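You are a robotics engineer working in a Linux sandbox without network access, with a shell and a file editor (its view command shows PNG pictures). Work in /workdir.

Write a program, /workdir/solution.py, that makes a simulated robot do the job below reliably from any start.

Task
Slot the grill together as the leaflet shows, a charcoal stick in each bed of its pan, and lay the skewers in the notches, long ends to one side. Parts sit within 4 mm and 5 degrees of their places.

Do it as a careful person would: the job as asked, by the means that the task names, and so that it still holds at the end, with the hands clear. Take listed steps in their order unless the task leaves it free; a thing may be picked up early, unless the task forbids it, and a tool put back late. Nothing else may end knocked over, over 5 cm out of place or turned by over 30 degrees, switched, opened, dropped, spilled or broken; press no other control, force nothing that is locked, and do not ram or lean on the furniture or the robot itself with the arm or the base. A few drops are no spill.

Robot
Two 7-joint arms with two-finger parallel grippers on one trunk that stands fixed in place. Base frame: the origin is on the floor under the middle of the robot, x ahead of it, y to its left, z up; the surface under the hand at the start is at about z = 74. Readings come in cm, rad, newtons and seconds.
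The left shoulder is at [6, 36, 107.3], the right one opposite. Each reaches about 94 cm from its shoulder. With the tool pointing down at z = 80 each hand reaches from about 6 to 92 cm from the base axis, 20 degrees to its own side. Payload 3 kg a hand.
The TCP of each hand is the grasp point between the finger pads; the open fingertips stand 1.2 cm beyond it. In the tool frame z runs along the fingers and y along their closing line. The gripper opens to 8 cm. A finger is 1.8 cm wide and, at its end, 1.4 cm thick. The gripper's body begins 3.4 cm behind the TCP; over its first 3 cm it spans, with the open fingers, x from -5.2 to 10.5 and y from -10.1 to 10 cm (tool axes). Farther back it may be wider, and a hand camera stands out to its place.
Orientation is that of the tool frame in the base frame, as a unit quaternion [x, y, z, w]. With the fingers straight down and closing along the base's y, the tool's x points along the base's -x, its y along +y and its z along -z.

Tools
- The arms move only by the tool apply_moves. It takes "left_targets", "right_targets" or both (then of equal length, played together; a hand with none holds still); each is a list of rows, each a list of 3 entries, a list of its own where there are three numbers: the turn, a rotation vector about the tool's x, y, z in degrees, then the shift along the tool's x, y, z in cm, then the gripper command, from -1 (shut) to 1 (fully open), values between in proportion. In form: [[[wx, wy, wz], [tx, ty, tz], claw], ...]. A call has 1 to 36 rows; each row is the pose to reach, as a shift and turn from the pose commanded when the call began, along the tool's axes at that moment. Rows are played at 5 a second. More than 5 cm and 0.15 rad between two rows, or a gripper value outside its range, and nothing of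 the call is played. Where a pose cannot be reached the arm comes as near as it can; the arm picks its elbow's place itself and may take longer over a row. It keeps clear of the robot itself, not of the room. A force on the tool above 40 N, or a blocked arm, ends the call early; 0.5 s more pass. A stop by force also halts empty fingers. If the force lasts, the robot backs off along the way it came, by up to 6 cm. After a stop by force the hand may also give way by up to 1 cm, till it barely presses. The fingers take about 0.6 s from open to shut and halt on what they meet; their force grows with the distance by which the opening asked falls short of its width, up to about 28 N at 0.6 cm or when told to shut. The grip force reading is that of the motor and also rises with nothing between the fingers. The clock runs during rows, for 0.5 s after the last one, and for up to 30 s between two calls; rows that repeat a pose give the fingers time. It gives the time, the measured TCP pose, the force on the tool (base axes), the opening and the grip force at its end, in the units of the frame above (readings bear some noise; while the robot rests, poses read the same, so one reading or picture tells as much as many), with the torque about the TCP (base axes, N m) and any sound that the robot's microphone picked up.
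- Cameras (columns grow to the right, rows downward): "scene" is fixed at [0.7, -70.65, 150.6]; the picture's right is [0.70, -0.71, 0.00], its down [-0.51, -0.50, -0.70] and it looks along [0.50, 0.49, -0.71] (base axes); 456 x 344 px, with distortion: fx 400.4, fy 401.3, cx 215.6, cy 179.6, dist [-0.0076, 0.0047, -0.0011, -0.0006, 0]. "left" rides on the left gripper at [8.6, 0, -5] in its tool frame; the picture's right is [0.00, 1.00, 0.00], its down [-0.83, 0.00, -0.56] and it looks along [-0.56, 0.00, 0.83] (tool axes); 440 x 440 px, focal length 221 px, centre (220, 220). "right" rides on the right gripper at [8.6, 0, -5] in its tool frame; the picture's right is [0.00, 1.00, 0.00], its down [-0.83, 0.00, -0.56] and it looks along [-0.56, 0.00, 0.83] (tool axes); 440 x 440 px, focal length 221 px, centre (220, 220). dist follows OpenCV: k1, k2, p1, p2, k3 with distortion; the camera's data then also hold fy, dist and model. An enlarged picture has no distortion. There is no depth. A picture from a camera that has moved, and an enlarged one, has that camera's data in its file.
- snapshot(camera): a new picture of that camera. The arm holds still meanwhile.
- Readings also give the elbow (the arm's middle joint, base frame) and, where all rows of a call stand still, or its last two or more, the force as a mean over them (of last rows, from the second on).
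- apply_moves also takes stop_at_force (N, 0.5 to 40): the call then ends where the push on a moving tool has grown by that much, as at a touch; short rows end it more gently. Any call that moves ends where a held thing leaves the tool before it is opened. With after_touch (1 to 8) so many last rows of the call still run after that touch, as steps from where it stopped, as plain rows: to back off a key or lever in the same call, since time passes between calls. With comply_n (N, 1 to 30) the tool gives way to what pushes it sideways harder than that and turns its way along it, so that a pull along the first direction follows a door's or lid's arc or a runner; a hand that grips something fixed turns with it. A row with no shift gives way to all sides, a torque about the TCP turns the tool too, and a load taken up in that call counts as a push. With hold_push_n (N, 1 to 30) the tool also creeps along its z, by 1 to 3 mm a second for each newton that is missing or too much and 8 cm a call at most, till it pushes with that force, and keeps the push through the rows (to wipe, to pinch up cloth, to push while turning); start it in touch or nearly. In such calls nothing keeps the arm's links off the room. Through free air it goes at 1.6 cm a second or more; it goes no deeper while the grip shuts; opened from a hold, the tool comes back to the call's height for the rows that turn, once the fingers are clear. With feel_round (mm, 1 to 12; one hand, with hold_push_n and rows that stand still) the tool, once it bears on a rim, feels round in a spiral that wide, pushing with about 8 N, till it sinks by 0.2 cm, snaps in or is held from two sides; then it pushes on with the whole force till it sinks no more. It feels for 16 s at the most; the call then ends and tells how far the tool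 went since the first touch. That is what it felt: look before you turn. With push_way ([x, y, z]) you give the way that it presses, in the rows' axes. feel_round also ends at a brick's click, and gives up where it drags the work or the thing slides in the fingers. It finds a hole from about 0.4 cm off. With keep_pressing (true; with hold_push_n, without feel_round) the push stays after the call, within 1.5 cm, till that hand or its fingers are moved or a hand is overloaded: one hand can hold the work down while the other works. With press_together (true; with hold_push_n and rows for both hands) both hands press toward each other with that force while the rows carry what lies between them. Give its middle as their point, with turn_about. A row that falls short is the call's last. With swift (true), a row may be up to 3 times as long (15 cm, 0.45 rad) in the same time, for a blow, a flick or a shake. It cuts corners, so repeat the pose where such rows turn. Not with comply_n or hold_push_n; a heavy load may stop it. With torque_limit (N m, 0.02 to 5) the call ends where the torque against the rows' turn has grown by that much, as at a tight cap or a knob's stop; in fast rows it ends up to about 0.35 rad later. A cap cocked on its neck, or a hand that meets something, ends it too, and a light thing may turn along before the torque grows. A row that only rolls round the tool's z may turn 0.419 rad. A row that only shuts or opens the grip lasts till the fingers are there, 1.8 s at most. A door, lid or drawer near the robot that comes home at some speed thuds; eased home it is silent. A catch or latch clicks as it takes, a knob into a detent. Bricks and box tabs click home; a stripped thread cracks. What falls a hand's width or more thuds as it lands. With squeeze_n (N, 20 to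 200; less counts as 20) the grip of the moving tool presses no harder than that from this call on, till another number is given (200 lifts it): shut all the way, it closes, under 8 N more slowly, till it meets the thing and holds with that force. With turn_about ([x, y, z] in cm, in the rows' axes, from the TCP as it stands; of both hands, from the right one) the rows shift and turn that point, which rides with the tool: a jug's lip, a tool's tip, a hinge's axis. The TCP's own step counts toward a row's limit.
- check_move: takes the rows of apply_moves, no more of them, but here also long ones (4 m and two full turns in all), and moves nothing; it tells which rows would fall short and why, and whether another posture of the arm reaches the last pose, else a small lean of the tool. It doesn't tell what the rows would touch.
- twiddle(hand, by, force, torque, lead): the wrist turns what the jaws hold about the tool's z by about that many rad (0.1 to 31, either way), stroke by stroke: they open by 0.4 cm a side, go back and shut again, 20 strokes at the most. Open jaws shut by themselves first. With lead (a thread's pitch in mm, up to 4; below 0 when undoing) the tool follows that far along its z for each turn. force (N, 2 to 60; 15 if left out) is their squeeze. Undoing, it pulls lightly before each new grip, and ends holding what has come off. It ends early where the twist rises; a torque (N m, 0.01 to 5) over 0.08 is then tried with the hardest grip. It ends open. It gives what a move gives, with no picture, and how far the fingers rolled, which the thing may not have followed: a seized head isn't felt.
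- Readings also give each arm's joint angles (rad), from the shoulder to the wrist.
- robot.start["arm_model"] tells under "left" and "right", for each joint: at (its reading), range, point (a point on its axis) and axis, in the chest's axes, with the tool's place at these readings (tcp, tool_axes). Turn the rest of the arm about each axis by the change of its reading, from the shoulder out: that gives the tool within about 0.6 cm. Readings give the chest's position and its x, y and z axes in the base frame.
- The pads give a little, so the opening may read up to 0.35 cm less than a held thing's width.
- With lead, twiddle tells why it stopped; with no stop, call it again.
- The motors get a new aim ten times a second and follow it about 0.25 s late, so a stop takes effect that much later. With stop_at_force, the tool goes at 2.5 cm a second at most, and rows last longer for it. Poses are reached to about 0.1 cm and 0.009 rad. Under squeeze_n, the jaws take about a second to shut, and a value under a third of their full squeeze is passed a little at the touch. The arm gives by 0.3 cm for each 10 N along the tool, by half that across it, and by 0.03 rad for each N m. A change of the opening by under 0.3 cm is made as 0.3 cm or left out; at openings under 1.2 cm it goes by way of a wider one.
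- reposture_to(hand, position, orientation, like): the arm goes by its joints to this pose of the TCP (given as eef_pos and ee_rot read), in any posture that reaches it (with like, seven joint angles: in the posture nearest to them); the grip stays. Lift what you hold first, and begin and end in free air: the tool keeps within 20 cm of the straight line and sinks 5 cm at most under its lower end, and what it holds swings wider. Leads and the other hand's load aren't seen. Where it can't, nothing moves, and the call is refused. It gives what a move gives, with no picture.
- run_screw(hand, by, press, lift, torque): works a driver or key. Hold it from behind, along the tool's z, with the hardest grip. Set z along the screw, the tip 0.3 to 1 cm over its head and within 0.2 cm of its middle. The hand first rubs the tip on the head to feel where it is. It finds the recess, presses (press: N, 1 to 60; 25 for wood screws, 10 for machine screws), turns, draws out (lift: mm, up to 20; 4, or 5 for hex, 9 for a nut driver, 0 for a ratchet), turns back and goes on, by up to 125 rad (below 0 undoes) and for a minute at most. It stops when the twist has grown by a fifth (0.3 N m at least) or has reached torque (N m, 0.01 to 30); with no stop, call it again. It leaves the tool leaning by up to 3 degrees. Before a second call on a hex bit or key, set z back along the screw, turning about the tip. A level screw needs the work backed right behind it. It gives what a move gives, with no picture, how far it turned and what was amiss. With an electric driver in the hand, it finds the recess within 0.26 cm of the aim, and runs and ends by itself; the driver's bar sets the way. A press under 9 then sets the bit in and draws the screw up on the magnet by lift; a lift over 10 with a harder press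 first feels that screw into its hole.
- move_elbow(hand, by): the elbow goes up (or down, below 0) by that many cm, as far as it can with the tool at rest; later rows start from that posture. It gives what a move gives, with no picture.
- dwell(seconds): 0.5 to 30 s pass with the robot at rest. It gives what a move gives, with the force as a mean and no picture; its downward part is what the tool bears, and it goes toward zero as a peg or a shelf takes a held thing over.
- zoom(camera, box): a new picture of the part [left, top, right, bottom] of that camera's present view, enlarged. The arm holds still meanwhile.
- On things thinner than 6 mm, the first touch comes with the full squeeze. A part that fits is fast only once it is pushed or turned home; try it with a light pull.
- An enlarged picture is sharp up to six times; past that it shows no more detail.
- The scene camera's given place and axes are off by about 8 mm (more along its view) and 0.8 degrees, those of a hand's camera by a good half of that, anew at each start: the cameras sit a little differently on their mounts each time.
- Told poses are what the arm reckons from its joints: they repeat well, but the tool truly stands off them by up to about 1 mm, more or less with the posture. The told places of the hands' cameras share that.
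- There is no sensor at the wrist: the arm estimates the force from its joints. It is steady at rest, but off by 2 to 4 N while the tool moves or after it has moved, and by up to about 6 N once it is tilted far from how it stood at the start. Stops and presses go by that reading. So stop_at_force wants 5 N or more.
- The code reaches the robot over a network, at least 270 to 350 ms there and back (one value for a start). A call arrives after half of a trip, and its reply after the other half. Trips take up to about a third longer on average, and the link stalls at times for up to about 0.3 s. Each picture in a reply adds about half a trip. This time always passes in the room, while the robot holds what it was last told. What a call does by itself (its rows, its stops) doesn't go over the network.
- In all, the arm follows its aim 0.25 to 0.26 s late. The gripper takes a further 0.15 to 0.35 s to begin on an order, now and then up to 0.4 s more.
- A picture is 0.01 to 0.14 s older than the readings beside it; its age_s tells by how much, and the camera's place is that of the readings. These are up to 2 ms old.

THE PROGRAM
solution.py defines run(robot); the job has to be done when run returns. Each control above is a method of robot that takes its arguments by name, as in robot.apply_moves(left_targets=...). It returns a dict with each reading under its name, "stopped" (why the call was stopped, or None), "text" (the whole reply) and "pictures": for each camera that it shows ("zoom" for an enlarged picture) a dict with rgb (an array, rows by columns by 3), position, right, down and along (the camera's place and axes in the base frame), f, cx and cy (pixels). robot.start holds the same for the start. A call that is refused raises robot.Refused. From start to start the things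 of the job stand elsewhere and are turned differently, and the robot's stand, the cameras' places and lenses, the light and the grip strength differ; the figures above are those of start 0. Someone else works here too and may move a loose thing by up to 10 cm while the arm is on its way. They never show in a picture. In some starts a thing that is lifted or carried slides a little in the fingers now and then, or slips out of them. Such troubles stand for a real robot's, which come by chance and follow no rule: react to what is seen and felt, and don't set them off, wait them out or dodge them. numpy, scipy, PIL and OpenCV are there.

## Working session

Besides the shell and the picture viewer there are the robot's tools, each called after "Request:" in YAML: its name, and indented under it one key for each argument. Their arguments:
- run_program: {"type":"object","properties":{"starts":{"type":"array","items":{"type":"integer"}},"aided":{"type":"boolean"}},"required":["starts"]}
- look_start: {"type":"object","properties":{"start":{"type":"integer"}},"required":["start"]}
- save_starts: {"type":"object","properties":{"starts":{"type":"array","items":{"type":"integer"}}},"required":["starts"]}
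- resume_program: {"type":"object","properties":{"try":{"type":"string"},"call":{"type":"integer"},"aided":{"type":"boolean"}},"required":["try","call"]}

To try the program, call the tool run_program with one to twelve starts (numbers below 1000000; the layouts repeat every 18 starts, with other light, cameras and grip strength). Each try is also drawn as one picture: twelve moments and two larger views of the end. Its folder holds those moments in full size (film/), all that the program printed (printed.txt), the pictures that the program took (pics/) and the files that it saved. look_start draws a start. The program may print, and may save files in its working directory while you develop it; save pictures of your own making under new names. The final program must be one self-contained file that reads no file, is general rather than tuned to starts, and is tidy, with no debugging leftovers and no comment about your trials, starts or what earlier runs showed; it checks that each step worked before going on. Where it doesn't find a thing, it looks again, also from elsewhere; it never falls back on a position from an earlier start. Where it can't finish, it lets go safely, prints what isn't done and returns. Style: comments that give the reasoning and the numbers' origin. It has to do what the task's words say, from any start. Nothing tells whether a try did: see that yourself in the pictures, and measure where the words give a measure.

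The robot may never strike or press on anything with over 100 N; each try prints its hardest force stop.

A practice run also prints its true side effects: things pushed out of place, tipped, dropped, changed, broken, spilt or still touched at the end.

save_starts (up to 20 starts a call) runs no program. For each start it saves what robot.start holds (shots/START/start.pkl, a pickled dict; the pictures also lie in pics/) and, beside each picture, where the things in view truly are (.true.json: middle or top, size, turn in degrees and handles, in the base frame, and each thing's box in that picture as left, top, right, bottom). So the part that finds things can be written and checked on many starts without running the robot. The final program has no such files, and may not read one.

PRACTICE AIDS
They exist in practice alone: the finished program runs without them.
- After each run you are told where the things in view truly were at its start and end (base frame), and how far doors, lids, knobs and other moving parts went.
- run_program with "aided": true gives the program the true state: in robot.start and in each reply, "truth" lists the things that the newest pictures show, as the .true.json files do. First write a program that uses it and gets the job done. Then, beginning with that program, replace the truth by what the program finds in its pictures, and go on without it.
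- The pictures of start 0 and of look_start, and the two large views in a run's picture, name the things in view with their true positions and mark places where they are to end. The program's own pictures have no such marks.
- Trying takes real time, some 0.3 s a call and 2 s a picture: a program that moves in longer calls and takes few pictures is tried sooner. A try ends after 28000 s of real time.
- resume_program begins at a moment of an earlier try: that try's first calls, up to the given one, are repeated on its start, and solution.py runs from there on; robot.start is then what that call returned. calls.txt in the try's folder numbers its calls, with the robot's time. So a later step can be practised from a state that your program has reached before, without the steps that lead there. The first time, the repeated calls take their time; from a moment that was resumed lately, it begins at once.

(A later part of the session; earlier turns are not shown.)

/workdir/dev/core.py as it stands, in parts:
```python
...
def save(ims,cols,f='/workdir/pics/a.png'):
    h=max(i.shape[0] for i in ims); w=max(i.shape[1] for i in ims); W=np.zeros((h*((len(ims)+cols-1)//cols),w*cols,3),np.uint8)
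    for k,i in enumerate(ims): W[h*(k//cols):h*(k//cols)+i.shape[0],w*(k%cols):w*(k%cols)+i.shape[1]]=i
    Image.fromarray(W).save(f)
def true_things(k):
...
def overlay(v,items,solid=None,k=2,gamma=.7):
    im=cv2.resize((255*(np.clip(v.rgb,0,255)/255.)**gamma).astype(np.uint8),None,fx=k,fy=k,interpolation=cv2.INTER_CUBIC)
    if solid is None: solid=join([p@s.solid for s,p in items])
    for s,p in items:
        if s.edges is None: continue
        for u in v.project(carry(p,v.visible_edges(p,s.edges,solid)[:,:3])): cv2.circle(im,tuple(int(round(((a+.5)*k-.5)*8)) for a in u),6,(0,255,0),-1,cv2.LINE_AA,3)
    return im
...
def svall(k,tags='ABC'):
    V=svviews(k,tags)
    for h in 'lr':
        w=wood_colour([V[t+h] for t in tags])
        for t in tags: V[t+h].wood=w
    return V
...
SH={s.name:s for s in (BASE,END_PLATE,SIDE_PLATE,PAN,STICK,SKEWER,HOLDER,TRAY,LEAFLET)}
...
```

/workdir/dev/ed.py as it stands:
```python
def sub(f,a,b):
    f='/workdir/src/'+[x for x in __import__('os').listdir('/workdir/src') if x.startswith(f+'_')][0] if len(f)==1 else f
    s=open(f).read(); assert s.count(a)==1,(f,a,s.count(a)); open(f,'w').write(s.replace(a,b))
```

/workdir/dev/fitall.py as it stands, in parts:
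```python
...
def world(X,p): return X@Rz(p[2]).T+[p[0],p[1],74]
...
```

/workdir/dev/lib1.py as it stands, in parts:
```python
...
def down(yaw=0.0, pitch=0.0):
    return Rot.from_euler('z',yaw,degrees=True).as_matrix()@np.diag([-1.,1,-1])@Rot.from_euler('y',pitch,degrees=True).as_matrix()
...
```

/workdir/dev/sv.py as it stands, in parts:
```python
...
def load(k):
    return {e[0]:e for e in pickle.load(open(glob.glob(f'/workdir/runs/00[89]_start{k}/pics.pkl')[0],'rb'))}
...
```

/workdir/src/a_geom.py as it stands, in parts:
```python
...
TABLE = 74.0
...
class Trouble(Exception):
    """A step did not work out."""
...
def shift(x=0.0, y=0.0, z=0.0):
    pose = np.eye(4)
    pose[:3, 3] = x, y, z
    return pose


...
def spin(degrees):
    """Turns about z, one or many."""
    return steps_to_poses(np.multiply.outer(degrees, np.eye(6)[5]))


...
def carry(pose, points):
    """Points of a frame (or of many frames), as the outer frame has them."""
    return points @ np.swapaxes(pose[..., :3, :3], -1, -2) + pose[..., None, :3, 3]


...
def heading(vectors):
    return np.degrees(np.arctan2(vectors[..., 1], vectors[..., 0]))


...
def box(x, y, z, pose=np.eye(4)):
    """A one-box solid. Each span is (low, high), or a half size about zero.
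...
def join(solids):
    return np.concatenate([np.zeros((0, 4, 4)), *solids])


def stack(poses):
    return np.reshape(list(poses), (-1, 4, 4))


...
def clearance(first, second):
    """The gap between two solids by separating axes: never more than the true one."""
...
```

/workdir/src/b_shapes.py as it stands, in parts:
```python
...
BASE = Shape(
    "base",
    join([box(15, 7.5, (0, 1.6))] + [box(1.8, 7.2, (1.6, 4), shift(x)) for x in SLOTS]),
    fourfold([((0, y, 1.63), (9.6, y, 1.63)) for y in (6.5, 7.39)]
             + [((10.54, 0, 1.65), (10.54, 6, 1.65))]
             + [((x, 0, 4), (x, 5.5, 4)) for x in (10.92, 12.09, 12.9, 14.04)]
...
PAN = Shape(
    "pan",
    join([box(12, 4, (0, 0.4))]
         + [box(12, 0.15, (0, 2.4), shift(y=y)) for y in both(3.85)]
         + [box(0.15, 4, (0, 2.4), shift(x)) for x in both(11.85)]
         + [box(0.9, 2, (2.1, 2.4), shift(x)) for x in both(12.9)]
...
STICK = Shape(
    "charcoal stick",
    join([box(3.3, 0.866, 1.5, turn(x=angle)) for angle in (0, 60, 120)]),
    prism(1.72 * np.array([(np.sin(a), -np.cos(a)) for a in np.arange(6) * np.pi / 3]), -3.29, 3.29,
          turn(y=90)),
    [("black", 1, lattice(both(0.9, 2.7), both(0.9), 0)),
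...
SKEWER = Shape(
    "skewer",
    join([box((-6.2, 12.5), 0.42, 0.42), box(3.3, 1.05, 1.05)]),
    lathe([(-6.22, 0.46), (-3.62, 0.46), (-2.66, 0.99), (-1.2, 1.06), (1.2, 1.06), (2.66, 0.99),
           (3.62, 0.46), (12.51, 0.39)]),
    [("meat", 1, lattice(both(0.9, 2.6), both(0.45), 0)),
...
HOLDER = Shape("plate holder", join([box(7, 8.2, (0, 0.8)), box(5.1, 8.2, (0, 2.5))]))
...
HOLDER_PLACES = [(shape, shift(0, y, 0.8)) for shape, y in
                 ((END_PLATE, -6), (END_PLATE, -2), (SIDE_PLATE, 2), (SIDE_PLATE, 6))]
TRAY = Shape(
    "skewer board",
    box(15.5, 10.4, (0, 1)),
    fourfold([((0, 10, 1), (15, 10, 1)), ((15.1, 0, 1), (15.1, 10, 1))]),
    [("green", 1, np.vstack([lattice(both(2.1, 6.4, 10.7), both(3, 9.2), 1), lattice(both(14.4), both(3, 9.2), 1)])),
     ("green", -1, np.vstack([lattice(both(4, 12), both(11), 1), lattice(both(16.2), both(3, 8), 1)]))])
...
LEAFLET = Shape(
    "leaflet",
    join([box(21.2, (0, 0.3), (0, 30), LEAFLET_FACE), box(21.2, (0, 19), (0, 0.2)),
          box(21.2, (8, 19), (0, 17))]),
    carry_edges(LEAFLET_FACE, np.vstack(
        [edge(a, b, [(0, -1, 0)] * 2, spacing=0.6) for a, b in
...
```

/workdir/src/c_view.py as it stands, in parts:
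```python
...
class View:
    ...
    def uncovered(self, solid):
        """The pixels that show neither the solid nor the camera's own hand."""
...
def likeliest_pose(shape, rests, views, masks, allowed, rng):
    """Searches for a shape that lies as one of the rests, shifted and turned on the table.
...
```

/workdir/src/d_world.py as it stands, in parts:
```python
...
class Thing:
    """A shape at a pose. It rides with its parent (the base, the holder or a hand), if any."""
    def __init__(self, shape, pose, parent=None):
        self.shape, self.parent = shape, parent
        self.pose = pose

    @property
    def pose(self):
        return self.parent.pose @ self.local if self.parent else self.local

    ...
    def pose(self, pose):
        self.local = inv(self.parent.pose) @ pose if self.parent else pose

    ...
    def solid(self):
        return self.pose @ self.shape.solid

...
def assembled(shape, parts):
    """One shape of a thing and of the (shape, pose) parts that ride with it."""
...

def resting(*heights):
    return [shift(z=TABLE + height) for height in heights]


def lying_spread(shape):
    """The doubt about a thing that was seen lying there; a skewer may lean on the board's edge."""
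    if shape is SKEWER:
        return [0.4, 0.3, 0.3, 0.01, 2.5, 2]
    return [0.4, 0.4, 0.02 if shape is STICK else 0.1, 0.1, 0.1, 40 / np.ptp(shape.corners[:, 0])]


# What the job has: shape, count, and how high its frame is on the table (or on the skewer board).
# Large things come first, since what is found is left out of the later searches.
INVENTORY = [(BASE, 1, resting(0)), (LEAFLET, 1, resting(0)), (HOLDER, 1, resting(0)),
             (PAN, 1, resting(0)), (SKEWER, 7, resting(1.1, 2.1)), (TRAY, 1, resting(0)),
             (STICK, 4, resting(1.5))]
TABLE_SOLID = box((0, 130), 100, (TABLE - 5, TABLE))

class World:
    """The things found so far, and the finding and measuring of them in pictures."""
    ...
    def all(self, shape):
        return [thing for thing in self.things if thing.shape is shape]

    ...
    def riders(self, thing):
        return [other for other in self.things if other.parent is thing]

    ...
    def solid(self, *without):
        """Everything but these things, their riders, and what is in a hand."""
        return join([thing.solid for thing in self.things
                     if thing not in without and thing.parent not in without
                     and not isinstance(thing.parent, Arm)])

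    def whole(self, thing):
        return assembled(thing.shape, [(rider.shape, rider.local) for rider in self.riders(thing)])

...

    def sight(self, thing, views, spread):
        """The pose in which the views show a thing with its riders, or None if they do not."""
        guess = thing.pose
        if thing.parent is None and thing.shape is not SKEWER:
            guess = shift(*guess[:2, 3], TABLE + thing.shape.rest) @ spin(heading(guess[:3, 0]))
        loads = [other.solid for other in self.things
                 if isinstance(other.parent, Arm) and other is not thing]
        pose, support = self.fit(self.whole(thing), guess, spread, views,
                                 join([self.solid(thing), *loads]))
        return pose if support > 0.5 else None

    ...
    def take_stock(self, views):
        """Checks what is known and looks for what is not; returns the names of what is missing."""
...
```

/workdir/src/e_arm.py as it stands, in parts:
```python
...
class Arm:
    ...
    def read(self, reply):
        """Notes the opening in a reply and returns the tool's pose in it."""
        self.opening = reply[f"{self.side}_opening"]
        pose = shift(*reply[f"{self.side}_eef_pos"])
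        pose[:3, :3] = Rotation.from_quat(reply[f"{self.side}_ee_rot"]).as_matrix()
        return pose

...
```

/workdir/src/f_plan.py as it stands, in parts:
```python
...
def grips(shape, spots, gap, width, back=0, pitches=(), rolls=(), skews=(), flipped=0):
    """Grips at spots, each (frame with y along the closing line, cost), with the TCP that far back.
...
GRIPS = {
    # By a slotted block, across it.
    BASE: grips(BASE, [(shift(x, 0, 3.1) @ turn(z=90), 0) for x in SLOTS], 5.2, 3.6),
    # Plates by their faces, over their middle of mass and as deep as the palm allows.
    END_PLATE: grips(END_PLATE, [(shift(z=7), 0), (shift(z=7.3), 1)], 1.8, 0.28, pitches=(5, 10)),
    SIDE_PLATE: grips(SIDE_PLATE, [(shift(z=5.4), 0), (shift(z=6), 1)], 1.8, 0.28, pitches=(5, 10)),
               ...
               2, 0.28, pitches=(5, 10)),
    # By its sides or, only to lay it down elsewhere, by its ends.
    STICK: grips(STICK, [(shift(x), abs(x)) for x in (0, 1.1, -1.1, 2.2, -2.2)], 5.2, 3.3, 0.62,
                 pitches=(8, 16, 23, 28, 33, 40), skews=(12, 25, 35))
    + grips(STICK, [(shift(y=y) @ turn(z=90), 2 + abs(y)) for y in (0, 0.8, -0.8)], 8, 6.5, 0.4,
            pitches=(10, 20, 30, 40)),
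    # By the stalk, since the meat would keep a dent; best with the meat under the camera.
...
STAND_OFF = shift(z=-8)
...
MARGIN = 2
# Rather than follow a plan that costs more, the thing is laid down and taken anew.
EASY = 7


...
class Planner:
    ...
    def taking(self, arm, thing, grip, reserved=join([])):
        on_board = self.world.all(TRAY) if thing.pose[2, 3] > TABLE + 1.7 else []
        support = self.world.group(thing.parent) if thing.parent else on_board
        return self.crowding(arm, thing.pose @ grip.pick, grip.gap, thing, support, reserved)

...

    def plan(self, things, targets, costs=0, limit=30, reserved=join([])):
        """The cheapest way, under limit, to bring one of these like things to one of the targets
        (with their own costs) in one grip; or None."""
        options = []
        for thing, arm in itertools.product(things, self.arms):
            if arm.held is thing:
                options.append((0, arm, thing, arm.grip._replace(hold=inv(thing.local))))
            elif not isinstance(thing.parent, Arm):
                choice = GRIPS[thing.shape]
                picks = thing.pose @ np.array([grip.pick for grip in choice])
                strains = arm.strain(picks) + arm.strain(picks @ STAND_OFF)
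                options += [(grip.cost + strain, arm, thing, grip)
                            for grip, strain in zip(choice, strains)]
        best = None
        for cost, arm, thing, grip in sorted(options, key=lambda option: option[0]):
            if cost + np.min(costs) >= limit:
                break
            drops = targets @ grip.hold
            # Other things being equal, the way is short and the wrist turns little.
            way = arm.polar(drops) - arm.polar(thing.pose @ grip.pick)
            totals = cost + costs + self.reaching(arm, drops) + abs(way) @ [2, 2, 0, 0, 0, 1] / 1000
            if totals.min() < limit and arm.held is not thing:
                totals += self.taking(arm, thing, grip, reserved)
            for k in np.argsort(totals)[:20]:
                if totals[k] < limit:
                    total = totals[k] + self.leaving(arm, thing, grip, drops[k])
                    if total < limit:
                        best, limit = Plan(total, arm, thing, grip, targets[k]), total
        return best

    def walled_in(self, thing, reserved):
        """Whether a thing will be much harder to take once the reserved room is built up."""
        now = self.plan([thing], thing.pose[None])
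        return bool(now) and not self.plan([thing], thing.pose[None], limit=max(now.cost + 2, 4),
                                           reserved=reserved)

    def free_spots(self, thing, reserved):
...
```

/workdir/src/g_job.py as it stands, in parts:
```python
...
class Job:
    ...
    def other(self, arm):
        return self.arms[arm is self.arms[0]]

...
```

```bash
cd /workdir; cat dev/stock.py; cat > /tmp/e1.py <<'EOF'
exec(open('/workdir/dev/ed.py').read())
# planner: options / ease
sub('f','''    def plan(self, things, targets, costs=0, limit=30, reserved=join([])):
        """The cheapest way, under limit, to bring one of these like things to one of the targets
        (with their own costs) in one grip; or None."""
        options = []
        for thing, arm in itertools.product(things, self.arms):
            if arm.held is thing:
                options.append((0, arm, thing, arm.grip._replace(hold=inv(thing.local))))
            elif not isinstance(thing.parent, Arm):
                choice = GRIPS[thing.shape]
                picks = thing.pose @ np.array([grip.pick for grip in choice])
                strains = arm.strain(picks) + arm.strain(picks @ STAND_OFF)
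                options += [(grip.cost + strain, arm, thing, grip)
                            for grip, strain in zip(choice, strains)]
        best = None
        for cost, arm, thing, grip in sorted(options, key=lambda option: option[0]):
''','''    def options(self, things):
        """(cost, arm, thing, grip) for the grips on these things, the cheapest first. A grip that
        has failed on a thing costs more each time."""
        options = []
        for thing, arm in itertools.product(things, self.arms):
            if arm.held is thing:
                options.append((0, arm, thing, arm.grip._replace(hold=inv(thing.local))))
            elif not isinstance(thing.parent, Arm):
                choice = GRIPS[thing.shape]
                picks = thing.pose @ stack(grip.pick for grip in choice)
                strains = arm.strain(picks) + arm.strain(picks @ STAND_OFF)
                options += [(grip.cost + strain + 1.5 * thing.failed.count(id(grip)), arm, thing, grip)
                            for grip, strain in zip(choice, strains)]
        return sorted(options, key=lambda option: option[0])

    def plan(self, things, targets, costs=0, limit=HARD, reserved=join([])):
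        """The cheapest way, under limit, to bring one of these like things to one of the targets
        (with their own costs) in one grip; or None."""
        best = None
        for cost, arm, thing, grip in self.options(things):
''')
sub('f','''    def walled_in(self, thing, reserved):
        """Whether a thing will be much harder to take once the reserved room is built up."""
        now = self.plan([thing], thing.pose[None])
        return bool(now) and not self.plan([thing], thing.pose[None], limit=max(now.cost + 2, 4),
                                           reserved=reserved)
''','''    def easiest(self, thing, limit, reserved=join([])):
        """The cost of the easiest grip on a thing, or limit if that is less."""
        for cost, arm, _, grip in self.options([thing]):
            if cost < limit:
                limit = min(limit, cost + self.taking(arm, thing, grip, reserved))
        return limit

    def walled_in(self, thing, reserved):
        """Whether a thing will be much harder to take once the reserved room is built up."""
        limit = max(self.easiest(thing, HARD) + 2, 4)
        return limit < HARD and self.easiest(thing, limit, reserved) == limit
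''')
sub('f','''# Rather than follow a plan that costs more, the thing is laid down and taken anew.
EASY = 7
''','''# Rather than follow a plan that costs over EASY, the thing is laid down and taken anew.
EASY, HARD = 7, 30
''')
sub('f','''    # By its sides or, only to lay it down elsewhere, by its ends.
''','''    # By its sides, in a bed with a narrow opening; or, only to lay it down elsewhere, by its ends.
''')
sub('f','''                 pitches=(8, 16, 23, 28, 33, 40), skews=(12, 25, 35))
''','''                 pitches=(8, 16, 23, 28, 33, 40), skews=(12, 25, 35))
    + grips(STICK, [(shift(), 3)], 3.8, 3.3, 0.62, pitches=(8, 16))
''')
sub('d','''        self.shape, self.parent = shape, parent
        self.pose = pose
''','''        self.shape, self.parent = shape, parent
        self.pose = pose
        self.failed = []
''')
sub('d','''    def sight(self, thing, views, spread):
        """The pose in which the views show a thing with its riders, or None if they do not."""
        guess = thing.pose
        if thing.parent is None and thing.shape is not SKEWER:
            guess = shift(*guess[:2, 3], TABLE + thing.shape.rest) @ spin(heading(guess[:3, 0]))
''','''    def on_board(self, pose):
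        return any(clearance(box(0.1, 0.1, 3, shift(*pose[:3, 3])), board.solid) < 0
                   for board in self.all(TRAY))

    def sight(self, thing, views, spread):
        """The pose in which the views show a thing with its riders, or None if they do not."""
        guess = thing.pose
        if thing.parent is None:
            floor = TABLE + (thing.shape in (STICK, SKEWER) and self.on_board(guess))
            guess = shift(*guess[:2, 3], floor + thing.shape.rest) @ spin(heading(guess[:3, 0]))
''')
sub('f','''        on_board = self.world.all(TRAY) if thing.pose[2, 3] > TABLE + 1.7 else []
''','''        on_board = self.world.all(TRAY) if self.world.on_board(thing.pose) else []
''')
EOF
python /tmp/e1.py; (timeout 570 python dev/stock.py 0 1 2 3 4 5 6 7 8 > /tmp/sA.txt 2>&1 &  timeout 570 python dev/stock.py 9 10 11 12 13 14 15 16 17 > /tmp/sB.txt 2>&1; wait); cat /tmp/sA.txt /tmp/sB.txt | cut -c1-200
```

```text
exec(open('/workdir/dev/core.py').read())
_lk=likeness; _fit=World.fit; last={}
def fit(s,shape,*a):
    r=_fit(s,shape,*a); last['f']=(shape.name,r[1]); return r
def likeness(shape,poses,*a):
    r=_lk(shape,poses,*a)
    if np.ndim(r)==0: out.append('%s %.2f/%.2f'%(shape.name[:4],r,last['f'][1]))
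    return r
World.fit=fit
for k in map(int,sys.argv[1:]):
    out=[]; V=svall(k,'ABCD'); W=World(); t=time.time(); m=W.take_stock(list(V.values()))
    pickle.dump([(t.shape.name,t.pose) for t in W.things],open(f'/workdir/dev/w{k}.pkl','wb'))
    worst={}
    for s,p in true_things(k):
        c=[t for t in W.all(s)]
        if c:
            mid=np.array([[3.15*(s is SKEWER),0,0]])
            e=min(norm(carry(t.pose,mid)-carry(p,mid)) for t in c); worst[s.name[:4]]=max(worst.get(s.name[:4],0),round(float(e),2))
    lo={}
    for o in out:
        n,v=o.rsplit(' ',1); lo.setdefault(n,[]).append(v)
    print(k,m,worst,'leaf',[(t.pose[:2,3].round(0).tolist(),round(heading(t.pose[:3,0]))) for t in W.all(LEAFLET)],{n:min(v,key=lambda s:sum(map(float,s.split('/')))) for n,v in lo.items()},'%.0fs'%(time.time()-t),flush=True)
0 [] {'pan': 0.23, 'char': 0.27, 'base': 0.16, 'end ': 0.23, 'side': 0.2, 'skew': 0.24} leaf [([71.0, -35.0], -90)] {'base': '0.95/0.89', 'leaf': '0.87/0.78', 'plat': '0.89/0.84', 'pan': '0.95/0.83', 
1 [] {'pan': 0.19, 'char': 0.18, 'base': 0.09, 'end ': 0.16, 'side': 0.13, 'skew': 0.23} leaf [([82.0, -31.0], -92)] {'base': '0.89/0.87', 'leaf': '0.86/0.72', 'plat': '0.89/0.81', 'pan': '0.93/0.79',
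2 [] {'pan': 0.2, 'char': 0.12, 'base': 0.16, 'end ': 0.17, 'side': 0.18, 'skew': 0.19} leaf [([86.0, -34.0], -88)] {'base': '0.93/0.86', 'leaf': '0.89/0.83', 'plat': '0.90/0.80', 'pan': '0.95/0.77', 
3 [] {'pan': 0.23, 'char': 0.18, 'base': 0.14, 'end ': 0.18, 'side': 0.18, 'skew': 0.34} leaf [([81.0, -26.0], -96)] {'base': '0.95/0.90', 'leaf': '0.87/0.79', 'plat': '0.87/0.82', 'pan': '0.95/0.74',
4 [] {'pan': 0.2, 'char': 0.16, 'base': 0.15, 'end ': 0.14, 'side': 0.14, 'skew': 0.19} leaf [([76.0, -27.0], -91)] {'base': '0.95/0.92', 'leaf': '0.84/0.77', 'plat': '0.87/0.82', 'pan': '0.91/0.80', 
5 [] {'pan': 0.16, 'char': 0.13, 'base': 0.12, 'end ': 0.16, 'side': 0.13, 'skew': 0.45} leaf [([84.0, -29.0], -97)] {'base': '0.94/0.93', 'leaf': '0.88/0.79', 'plat': '0.86/0.82', 'pan': '0.94/0.84',
6 [] {'pan': 0.18, 'char': 0.11, 'base': 0.04, 'end ': 0.1, 'side': 0.1, 'skew': 0.34} leaf [([84.0, -43.0], -93)] {'base': '0.91/0.89', 'leaf': '0.77/0.84', 'plat': '0.86/0.88', 'pan': '0.96/0.80', '
7 [] {'pan': 0.31, 'char': 0.15, 'base': 0.15, 'end ': 0.19, 'side': 0.16, 'skew': 0.36} leaf [([82.0, -29.0], -87)] {'base': '0.95/0.88', 'leaf': '0.77/0.76', 'plat': '0.80/0.84', 'pan': '0.93/0.79',
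8 [] {'pan': 0.19, 'char': 0.18, 'base': 0.2, 'end ': 0.18, 'side': 0.14, 'skew': 0.35} leaf [([71.0, -46.0], -90)] {'base': '0.94/0.90', 'leaf': '0.81/0.85', 'plat': '0.89/0.87', 'pan': '0.89/0.83', 
9 [] {'pan': 0.37, 'char': 0.25, 'base': 0.25, 'end ': 0.24, 'side': 0.21, 'skew': 0.3} leaf [([93.0, -17.0], -96)] {'base': '0.82/0.89', 'leaf': '0.92/0.88', 'plat': '0.85/0.80', 'pan': '0.96/0.83', 
10 [] {'pan': 0.11, 'char': 0.12, 'base': 0.2, 'end ': 0.11, 'side': 0.09, 'skew': 0.33} leaf [([86.0, -32.0], -92)] {'base': '0.95/0.92', 'leaf': '0.85/0.78', 'plat': '0.88/0.82', 'pan': '0.94/0.85',
11 [] {'pan': 0.29, 'char': 0.14, 'base': 0.19, 'end ': 0.24, 'side': 0.24, 'skew': 0.31} leaf [([73.0, -25.0], -100)] {'base': '0.95/0.84', 'leaf': '0.87/0.69', 'plat': '0.84/0.76', 'pan': '0.95/0.74
12 [] {'pan': 0.13, 'char': 0.06, 'base': 0.2, 'end ': 0.16, 'side': 0.12, 'skew': 0.25} leaf [([73.0, -17.0], -97)] {'base': '0.96/0.94', 'leaf': '0.87/0.83', 'plat': '0.86/0.84', 'pan': '0.93/0.85',
13 [] {'pan': 0.13, 'char': 0.07, 'base': 0.14, 'end ': 0.1, 'side': 0.1, 'skew': 0.21} leaf [([80.0, -42.0], -90)] {'base': '0.93/0.84', 'leaf': '0.84/0.86', 'plat': '0.85/0.77', 'pan': '0.95/0.82', 
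14 [] {'pan': 0.28, 'char': 0.16, 'base': 0.22, 'end ': 0.19, 'side': 0.2, 'skew': 0.24} leaf [([75.0, -33.0], -84)] {'base': '0.96/0.85', 'leaf': '0.89/0.78', 'plat': '0.89/0.78', 'pan': '0.95/0.81',
15 ['skewer'] {'pan': 0.25, 'char': 0.26, 'base': 0.19, 'end ': 0.12, 'side': 0.14, 'skew': 0.23} leaf [([93.0, -30.0], -96)] {'base': '0.75/0.89', 'leaf': '0.60/0.28', 'plat': '0.90/0.81', 'pan': '0.
16 [] {'pan': 0.19, 'char': 0.14, 'base': 0.1, 'end ': 0.14, 'side': 0.14, 'skew': 0.15} leaf [([85.0, -30.0], -91)] {'base': '0.92/0.93', 'leaf': '0.89/0.85', 'plat': '0.87/0.91', 'pan': '0.96/0.82',
17 [] {'pan': 0.18, 'char': 0.17, 'base': 0.09, 'end ': 0.15, 'side': 0.15, 'skew': 0.11} leaf [([80.0, -34.0], -87)] {'base': '0.95/0.91', 'leaf': '0.88/0.77', 'plat': '0.89/0.80', 'pan': '0.95/0.75'
```

```bash
cd /workdir; grep "^15" /tmp/sB.txt; cat > dev/t9.py <<'EOF'
exec(open('/workdir/dev/core.py').read())
k=15; L=pickle.load(open(f'/workdir/dev/w{k}.pkl','rb'))
for n,p in L:
    if n in('skewer','leaflet','skewer board'): print(n,p[:3,3],heading(p[:3,0]))
print([p[:3,3] for s,p in true_things(k) if s is SKEWER])
V=svall(k,'ABCD'); save([overlay(V[t],[(SH[n],p) for n,p in L],k=2) for t in ('Ar','Br')],2)
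EOF
python dev/t9.py
```

```text
15 ['skewer'] {'pan': 0.25, 'char': 0.26, 'base': 0.19, 'end ': 0.12, 'side': 0.14, 'skew': 0.23} leaf [([93.0, -30.0], -96)] {'base': '0.75/0.89', 'leaf': '0.60/0.28', 'plat': '0.90/0.81', 'pan': '0.93/0.89', 'skew': '0.10/0.60', 'char': '0.88/0.89'} 18s
leaflet [ 92.79 -30.07  73.98] -96.35478553275611
skewer [ 55.1  -28.24  76.12] -91.68553374135857
skewer [ 59.39 -28.38  76.12] -91.7015273606366
skewer [ 63.69 -28.54  76.08] -91.71486582139865
skewer [ 67.98 -28.66  76.08] -91.76514667025879
skewer [ 72.29 -28.83  76.14] -91.68280357533942
skewer [ 76.62 -29.    76.02] -91.80553377567153
skewer board [ 68.02 -31.65  73.9 ] -1.8862757832144932
[array([ 55.01, -28.45,  76.1 ]), array([ 59.31, -28.55,  76.1 ]), array([ 63.61, -28.75,  76.1 ]), array([ 67.91, -28.85,  76.1 ]), array([ 72.21, -28.95,  76.1 ]), array([ 76.51, -29.15,  76.1 ])]
```

View /workdir/pics/a.png

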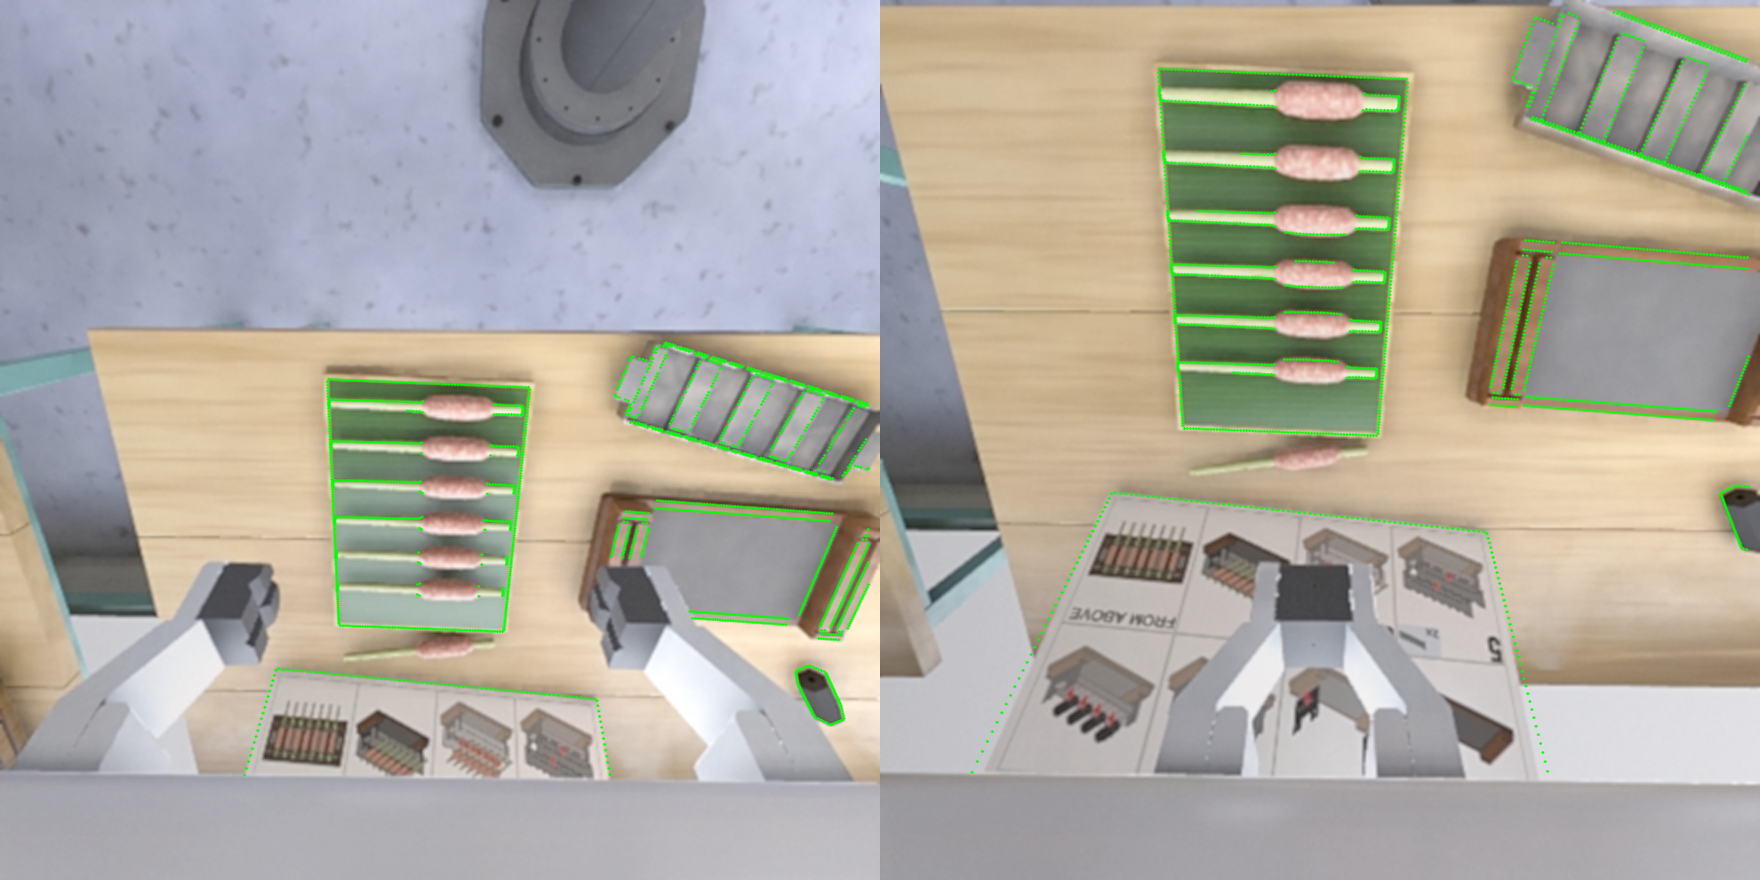

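```bash
cd /workdir; cat > dev/t9.py <<'EOF'
exec(open('/workdir/dev/core.py').read())
_lk=likeness; _fit=World.fit; last={}
def fit(s,shape,*a):
    r=_fit(s,shape,*a); last['f']=(shape.name,r[1],a[0]); return r
def likeness(shape,poses,*a):
    r=_lk(shape,poses,*a)
    if np.ndim(r)==0 and shape is SKEWER: print('%s %.2f/%.2f'%(shape.name[:4],r,last['f'][1]),last['f'][2][:3,3],'%.0f'%heading(last['f'][2][:3,0]),poses[:3,3],'%.0f'%heading(poses[:3,0]),poses[2,0], 'guess like %.2f'%_lk(shape,last['f'][2],*a))
    return r
World.fit=fit
for k in map(int,sys.argv[1:]):
    V=svall(k,'ABCD'); W=World(); m=W.take_stock(list(V.values()))
EOF
python dev/t9.py 15 0 5
```

```text
skew 0.88/0.94 [ 54.85 -28.37  76.1 ] -92 [ 55.1  -28.24  76.12] -92 0.0019024296289587234 guess like 0.95
skew 0.87/0.87 [ 59.28 -28.29  76.1 ] -92 [ 59.39 -28.38  76.12] -92 0.00462167032426108 guess like 0.93
skew 0.90/0.81 [ 63.67 -28.38  76.1 ] -92 [ 63.69 -28.54  76.08] -92 0.008195176195945965 guess like 0.93
skew 0.87/0.79 [ 67.85 -28.41  76.1 ] -92 [ 67.98 -28.66  76.08] -92 0.011958172239506262 guess like 0.91
skew 0.84/0.76 [ 72.24 -28.56  76.1 ] -92 [ 72.29 -28.83  76.14] -92 -0.0014734024224737575 guess like 0.89
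skew 0.80/0.73 [ 76.65 -28.97  76.1 ] -93 [ 76.62 -29.    76.02] -92 0.01198831310014896 guess like 0.85
skew 0.13/0.76 [ 86.06 -29.69  75.1 ] -83 [ 85.31 -29.5   74.78] -80 -0.02572747041058329 guess like 0.85
skew 0.15/0.70 [ 84.7  -27.02  76.1 ] -82 [ 84.56 -27.79  75.45] -80 -0.03332375133765932 guess like 0.48
skew 0.10/0.60 [ 86.5  -32.66  75.1 ] -84 [ 86.   -32.17  74.29] -81 0.04070146766090869 guess like 0.44
skew 0.95/0.73 [ 56.45 -33.42  75.1 ] 180 [ 56.55 -33.27  75.2 ] 180 0.007588163447579988 guess like 0.96
skew 0.95/0.69 [ 29.03 -21.17  75.1 ] 80 [ 29.08 -21.11  75.07] 81 0.0024741050778278434 guess like 0.95
skew 0.94/0.84 [ 61.02 -47.1   76.1 ] -94 [ 60.97 -47.05  76.15] -93 0.001369954650219628 guess like 0.94
skew 0.93/0.89 [ 56.64 -46.59  76.1 ] -93 [ 56.68 -46.76  76.18] -93 0.000927820436533658 guess like 0.94
skew 0.93/0.95 [ 52.12 -46.53  76.1 ] -91 [ 52.39 -46.49  76.14] -93 0.0001102749744705553 guess like 0.94
skew 0.88/0.98 [ 43.46 -45.91  76.1 ] -92 [ 43.79 -46.05  76.15] -93 -0.006307722393026591 guess like 0.91
skew 0.88/0.99 [ 35.54 -45.52  76.1 ] -94 [ 35.23 -45.54  76.23] -93 -0.013113012186541484 guess like 0.91
skew 0.95/0.93 [ 54.91 -24.32  76.1 ] -91 [ 54.76 -24.32  76.09] -92 0.00138722774362126 guess like 0.96
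skew 0.93/0.91 [ 59.41 -29.96  76.1 ] -95 [ 59.23 -30.    76.13] -94 0.004943244798906763 guess like 0.96
skew 0.96/0.96 [ 50.75 -29.27  76.1 ] -94 [ 50.66 -29.34  76.06] -95 0.002236158613287069 guess like 0.96
skew 0.92/0.90 [ 63.79 -30.03  76.1 ] -94 [ 63.51 -30.33  76.14] -94 0.0038599270546856223 guess like 0.96
skew 0.91/0.78 [ 67.98 -30.84  76.1 ] -95 [ 67.8  -30.67  76.18] -94 -0.0015509105900009634 guess like 0.95
skew 0.94/0.85 [ 41.22 -33.18  76.1 ] 74 [ 41.35 -33.35  75.59] 74 -0.003654163307608022 guess like 0.92
skew 0.87/0.70 [ 72.44 -31.13  76.1 ] -95 [ 72.09 -31.09  76.19] -94 0.006431785440378258 guess like 0.93
```

```bash
cd /workdir; cat > /tmp/e2.py <<'EOF'
exec(open('/workdir/dev/ed.py').read())
s=open('/workdir/src/d_world.py').read()
i=s.index('    def on_board(self, pose):')
s=s[:i]+'''    def floor(self, places):
        """The height of what lies under these places: the table, or the skewer board on it."""
        on_board = [(abs(carry(inv(board.solid[0]), places)[:, :2]) < 1).all(1)
                    for board in self.all(TRAY)]
        return TABLE + sum(on_board, np.zeros(len(places)))

    def lying(self, shape, pose):
        """The pose made level and set down."""
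        floor = self.floor(pose[None, :3, 3])[0] if shape in SMALL else TABLE
        return shift(*pose[:2, 3], floor + shape.rest) @ spin(heading(pose[:3, 0]))

    def sight(self, thing, views, spread):
        """The pose in which the views show a thing with its riders, or None if they do not."""
        guess = thing.pose if thing.parent else self.lying(thing.shape, thing.pose)
        loads = [other.solid for other in self.things
                 if isinstance(other.parent, Arm) and other is not thing]
        pose, support = self.fit(self.whole(thing), guess, spread, views,
                                 join([self.solid(thing), *loads]))
        return pose if support > 0.5 else None

    def measure(self, thing, views, spread):
        pose = self.sight(thing, views, spread)
        if pose is None:
            raise Trouble(f"the {thing.shape.name} is not where it should be")
        thing.pose = pose

    def masks(self, views, *without):
        return [view.uncovered(self.solid(*without, *self.all(TRAY))) for view in views]

    def confirm(self, shape, guess, views, *without):
        """The pose near a guess that both edges and colours bear out, or None. Since strong edges
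        nearby can draw a fit away, a second one keeps close to the guess."""
        masks, best, bar = self.masks(views, *without), None, 1.15
        for scale in (1, 0.2):
            pose, support = self.fit(shape, guess, scale * lying_spread(shape), views,
                                     self.solid(*without))
            like = likeness(shape, pose, views, masks)
            if min(like, support) > 0.45 and like + support > bar:
                best, bar = pose, like + support
        return best

    def search(self, shape, views, *without):
        """The pose of a shape among the things not yet known, or None."""
        rests = [shift(z=TABLE + board + shape.rest) for board in range(1 + (shape in SMALL))]
        masks, refuted = self.masks(views, *without), []

        def allowed(places):
            # Nearer than 22 cm stands the robot itself.
            tests = [places[:, 0] > 22, norm(places[:, :2], axis=1) < 130]
            if shape in SMALL:
                tests.append(abs(places[:, 2] - shape.rest - self.floor(places)) < 0.5)
            return np.all(tests + [norm(places - place, axis=1) > 3 for place in refuted], 0)

        for _ in range(3):
            guess = likeliest_pose(shape, rests, views, masks, allowed, self.rng)
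            if guess is None:
                break
            pose = self.confirm(shape, guess, views, *without)
            if pose is not None:
                return pose
            refuted.append(guess[:3, 3])
        return None

    def take_stock(self, views):
        """Checks what is known and looks for what is not; returns the names of what is missing."""
        for thing in [thing for thing in self.things if thing.parent is None]:
            if self.riders(thing):
                pose = self.sight(thing, views, lying_spread(thing.shape))
                if pose is None:
                    pose = self.search(self.whole(thing), views, thing)
                if pose is not None:
                    thing.pose = pose
            elif thing.shape is not HOLDER:
                pose = self.confirm(thing.shape, self.lying(thing.shape, thing.pose), views, thing)
                if pose is None:
                    self.things.remove(thing)
                else:
                    thing.pose = pose
        missing = []
        for shape, count in INVENTORY:
            parts = HOLDER_PLACES if shape is HOLDER else []
            while len(self.all(shape)) < count:
                pose = self.search(assembled(shape, parts) if parts else shape, views)
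                if pose is None:
                    missing.append(shape.name)
                    break
                thing = Thing(shape, pose)
                self.things += [thing] + [Thing(part, pose @ place, thing) for part, place in parts]
                # What is large stands on the table with all of its foot; a skewer may overhang.
                foot = carry(pose, shape.corners * (shape is not SKEWER))[:, :2]
                self.footholds = np.vstack([self.footholds, foot], dtype=np.float32)
        return missing
'''
open('/workdir/src/d_world.py','w').write(s)
sub('d','''def resting(*heights):
    return [shift(z=TABLE + height) for height in heights]


''','')
sub('d','''        return [0.4, 0.3, 0.3, 0.01, 2.5, 2]
    return [0.4, 0.4, 0.02 if shape is STICK else 0.1, 0.1, 0.1, 40 / np.ptp(shape.corners[:, 0])]
''','''        return np.array([0.4, 0.3, 0.12, 0.01, 2, 2])
    swing = 40 / np.ptp(shape.corners[:, 0])
    return np.array([0.4, 0.4, 0.02 if shape is STICK else 0.1, 0.1, 0.1, swing])
''')
sub('d','''# What the job has: shape, count, and how high its frame is on the table (or on the skewer board).
# Large things come first, since what is found is left out of the later searches.
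INVENTORY = [(BASE, 1, resting(0)), (LEAFLET, 1, resting(0)), (HOLDER, 1, resting(0)),
             (PAN, 1, resting(0)), (SKEWER, 7, resting(1.1, 2.1)), (TRAY, 1, resting(0)),
             (STICK, 4, resting(1.5))]
''','''# What the job has. Large things come first, since what is found is left out of later searches.
INVENTORY = [(BASE, 1), (LEAFLET, 1), (HOLDER, 1), (PAN, 1), (TRAY, 1), (SKEWER, 7), (STICK, 4)]
SMALL = SKEWER, STICK
''')
sub('f','''        on_board = self.world.all(TRAY) if self.world.on_board(thing.pose) else []
''','''        on_board = self.world.all(TRAY) if self.world.floor(thing.pose[None, :3, 3]) > TABLE else []
''')
EOF
python /tmp/e2.py; cat > dev/stock.py <<'EOF'
exec(open('/workdir/dev/core.py').read())
_cf=World.confirm; _fit=World.fit; sups=[]
def fit(s,shape,*a):
    r=_fit(s,shape,*a); sups.append(r); return r
def confirm(s,shape,guess,views,*w):
    sups.clear(); r=_cf(s,shape,guess,views,*w)
    p,sp=next((e for e in sups if e[0] is r),sups[0])
    out.append('%s%s %.2f/%.2f'%(shape.name[-4:],'' if r is not None else '!',likeness(shape,p,views,s.masks(views,*w)),sp)); return r
World.fit=fit; World.confirm=confirm
for k in map(int,sys.argv[1:]):
    out=[]; V=svall(k,'ABCD'); W=World(); t=time.time(); m=W.take_stock(list(V.values()))
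    pickle.dump([(t.shape.name,t.pose) for t in W.things],open(f'/workdir/dev/w{k}.pkl','wb'))
    worst={}
    for s,p in true_things(k):
        c=[t for t in W.all(s)]
        if c:
            mid=np.array([[3.15*(s is SKEWER),0,0]])
            e=min(norm(carry(t.pose,mid)-carry(p,mid)) for t in c); worst[s.name[:4]]=max(worst.get(s.name[:4],0),round(float(e),2))
    lo={}
    for o in out:
        n,v=o.rsplit(' ',1); lo.setdefault(n,[]).append(v)
    print(k,m,max(worst.items(),key=lambda e:e[1]),' '.join('%s %s'%(n,min(v,key=lambda s:sum(map(float,s.split('/'))))) for n,v in lo.items()),'%.0fs'%(time.time()-t),flush=True)
EOF
(timeout 570 python dev/stock.py 0 1 2 3 4 5 6 7 8 > /tmp/sA.txt 2>&1 &  timeout 570 python dev/stock.py 9 10 11 12 13 14 15 16 17 > /tmp/sB.txt 2>&1; wait); cat /tmp/sA.txt /tmp/sB.txt | cut -c1-200
```

```text
0 [] ('char', 0.27) base 0.95/0.89 flet 0.87/0.79 lder 0.89/0.84 pan 0.95/0.84 oard 0.86/0.96 ewer 0.95/0.70 tick 0.94/0.98 18s
1 [] ('pan', 0.19) base 0.89/0.87 flet 0.85/0.73 lder 0.89/0.81 pan 0.93/0.79 oard 0.85/0.90 ewer 0.87/0.83 tick 0.92/0.85 20s
2 [] ('pan', 0.19) base 0.93/0.86 flet 0.89/0.83 lder 0.90/0.80 pan 0.95/0.77 oard 0.79/0.78 ewer 0.93/0.87 tick 0.96/0.88 20s
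3 [] ('skew', 0.24) base 0.95/0.90 flet 0.87/0.79 lder 0.87/0.82 pan 0.95/0.74 oard 0.79/0.90 ewer 0.94/0.78 tick 0.91/0.88 19s
4 [] ('pan', 0.19) base 0.95/0.92 flet 0.84/0.76 lder 0.87/0.82 pan 0.91/0.80 oard 0.90/0.84 ewer 0.95/0.68 tick 0.68/0.99 18s
5 [] ('skew', 0.25) base 0.94/0.93 flet 0.88/0.78 lder 0.86/0.81 pan 0.94/0.83 oard 0.88/0.90 ewer 0.87/0.70 tick 0.91/0.99 19s
6 [] ('pan', 0.18) base 0.91/0.89 flet 0.76/0.85 lder 0.86/0.88 pan 0.96/0.80 oard 0.85/0.85 ewer 0.95/0.82 tick 0.91/0.98 19s
7 [] ('skew', 0.34) base 0.96/0.89 flet 0.77/0.76 lder 0.80/0.84 pan 0.93/0.79 oard 0.83/0.80 ewer 0.73/0.83 tick 0.72/0.86 20s
8 [] ('skew', 0.43) base 0.94/0.90 flet 0.84/0.84 lder 0.89/0.87 pan 0.89/0.84 oard 0.80/0.89 ewer 0.95/0.82 tick 0.88/1.00 18s
9 [] ('pan', 0.37) base 0.82/0.89 flet 0.93/0.88 lder 0.85/0.81 pan 0.96/0.83 oard 0.72/0.82 ewer 0.86/0.67 tick 0.90/0.87 21s
10 [] ('skew', 0.41) base 0.95/0.92 flet 0.85/0.76 lder 0.88/0.83 pan 0.94/0.85 oard 0.84/0.90 ewer 0.82/0.66 tick 0.95/0.92 20s
11 [] ('pan', 0.29) base 0.95/0.84 flet 0.85/0.68 lder 0.84/0.76 pan 0.95/0.74 oard 0.90/0.82 ewer 0.91/0.61 tick 0.70/0.99 19s
12 [] ('skew', 0.26) base 0.96/0.94 flet 0.87/0.83 lder 0.86/0.84 pan 0.93/0.85 oard 0.93/0.89 ewer 0.87/0.89 tick 0.87/1.00 19s
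13 [] ('skew', 0.21) base 0.93/0.84 flet 0.84/0.86 lder 0.85/0.77 pan 0.95/0.82 oard 0.84/0.88 ewer 0.90/0.86 tick 0.88/0.85 18s
14 [] ('pan', 0.28) base 0.96/0.86 flet 0.90/0.77 lder 0.89/0.78 pan 0.95/0.80 oard 0.88/0.96 ewer 0.94/0.85 tick 0.92/0.71 19s
15 [] ('skew', 0.28) base 0.75/0.89 flet 0.74/0.83 lder 0.90/0.83 pan 0.93/0.89 oard 0.85/0.84 ewer 0.82/0.70 tick 0.88/0.89 21s
16 [] ('pan', 0.19) base 0.92/0.93 flet 0.89/0.85 lder 0.87/0.91 pan 0.96/0.78 oard 0.88/0.91 ewer 0.92/0.92 tick 0.93/0.98 20s
17 [] ('pan', 0.18) base 0.95/0.91 flet 0.88/0.78 lder 0.89/0.80 pan 0.95/0.76 oard 0.87/0.85 ewer 0.93/0.87 tick 0.97/0.89 21s
```

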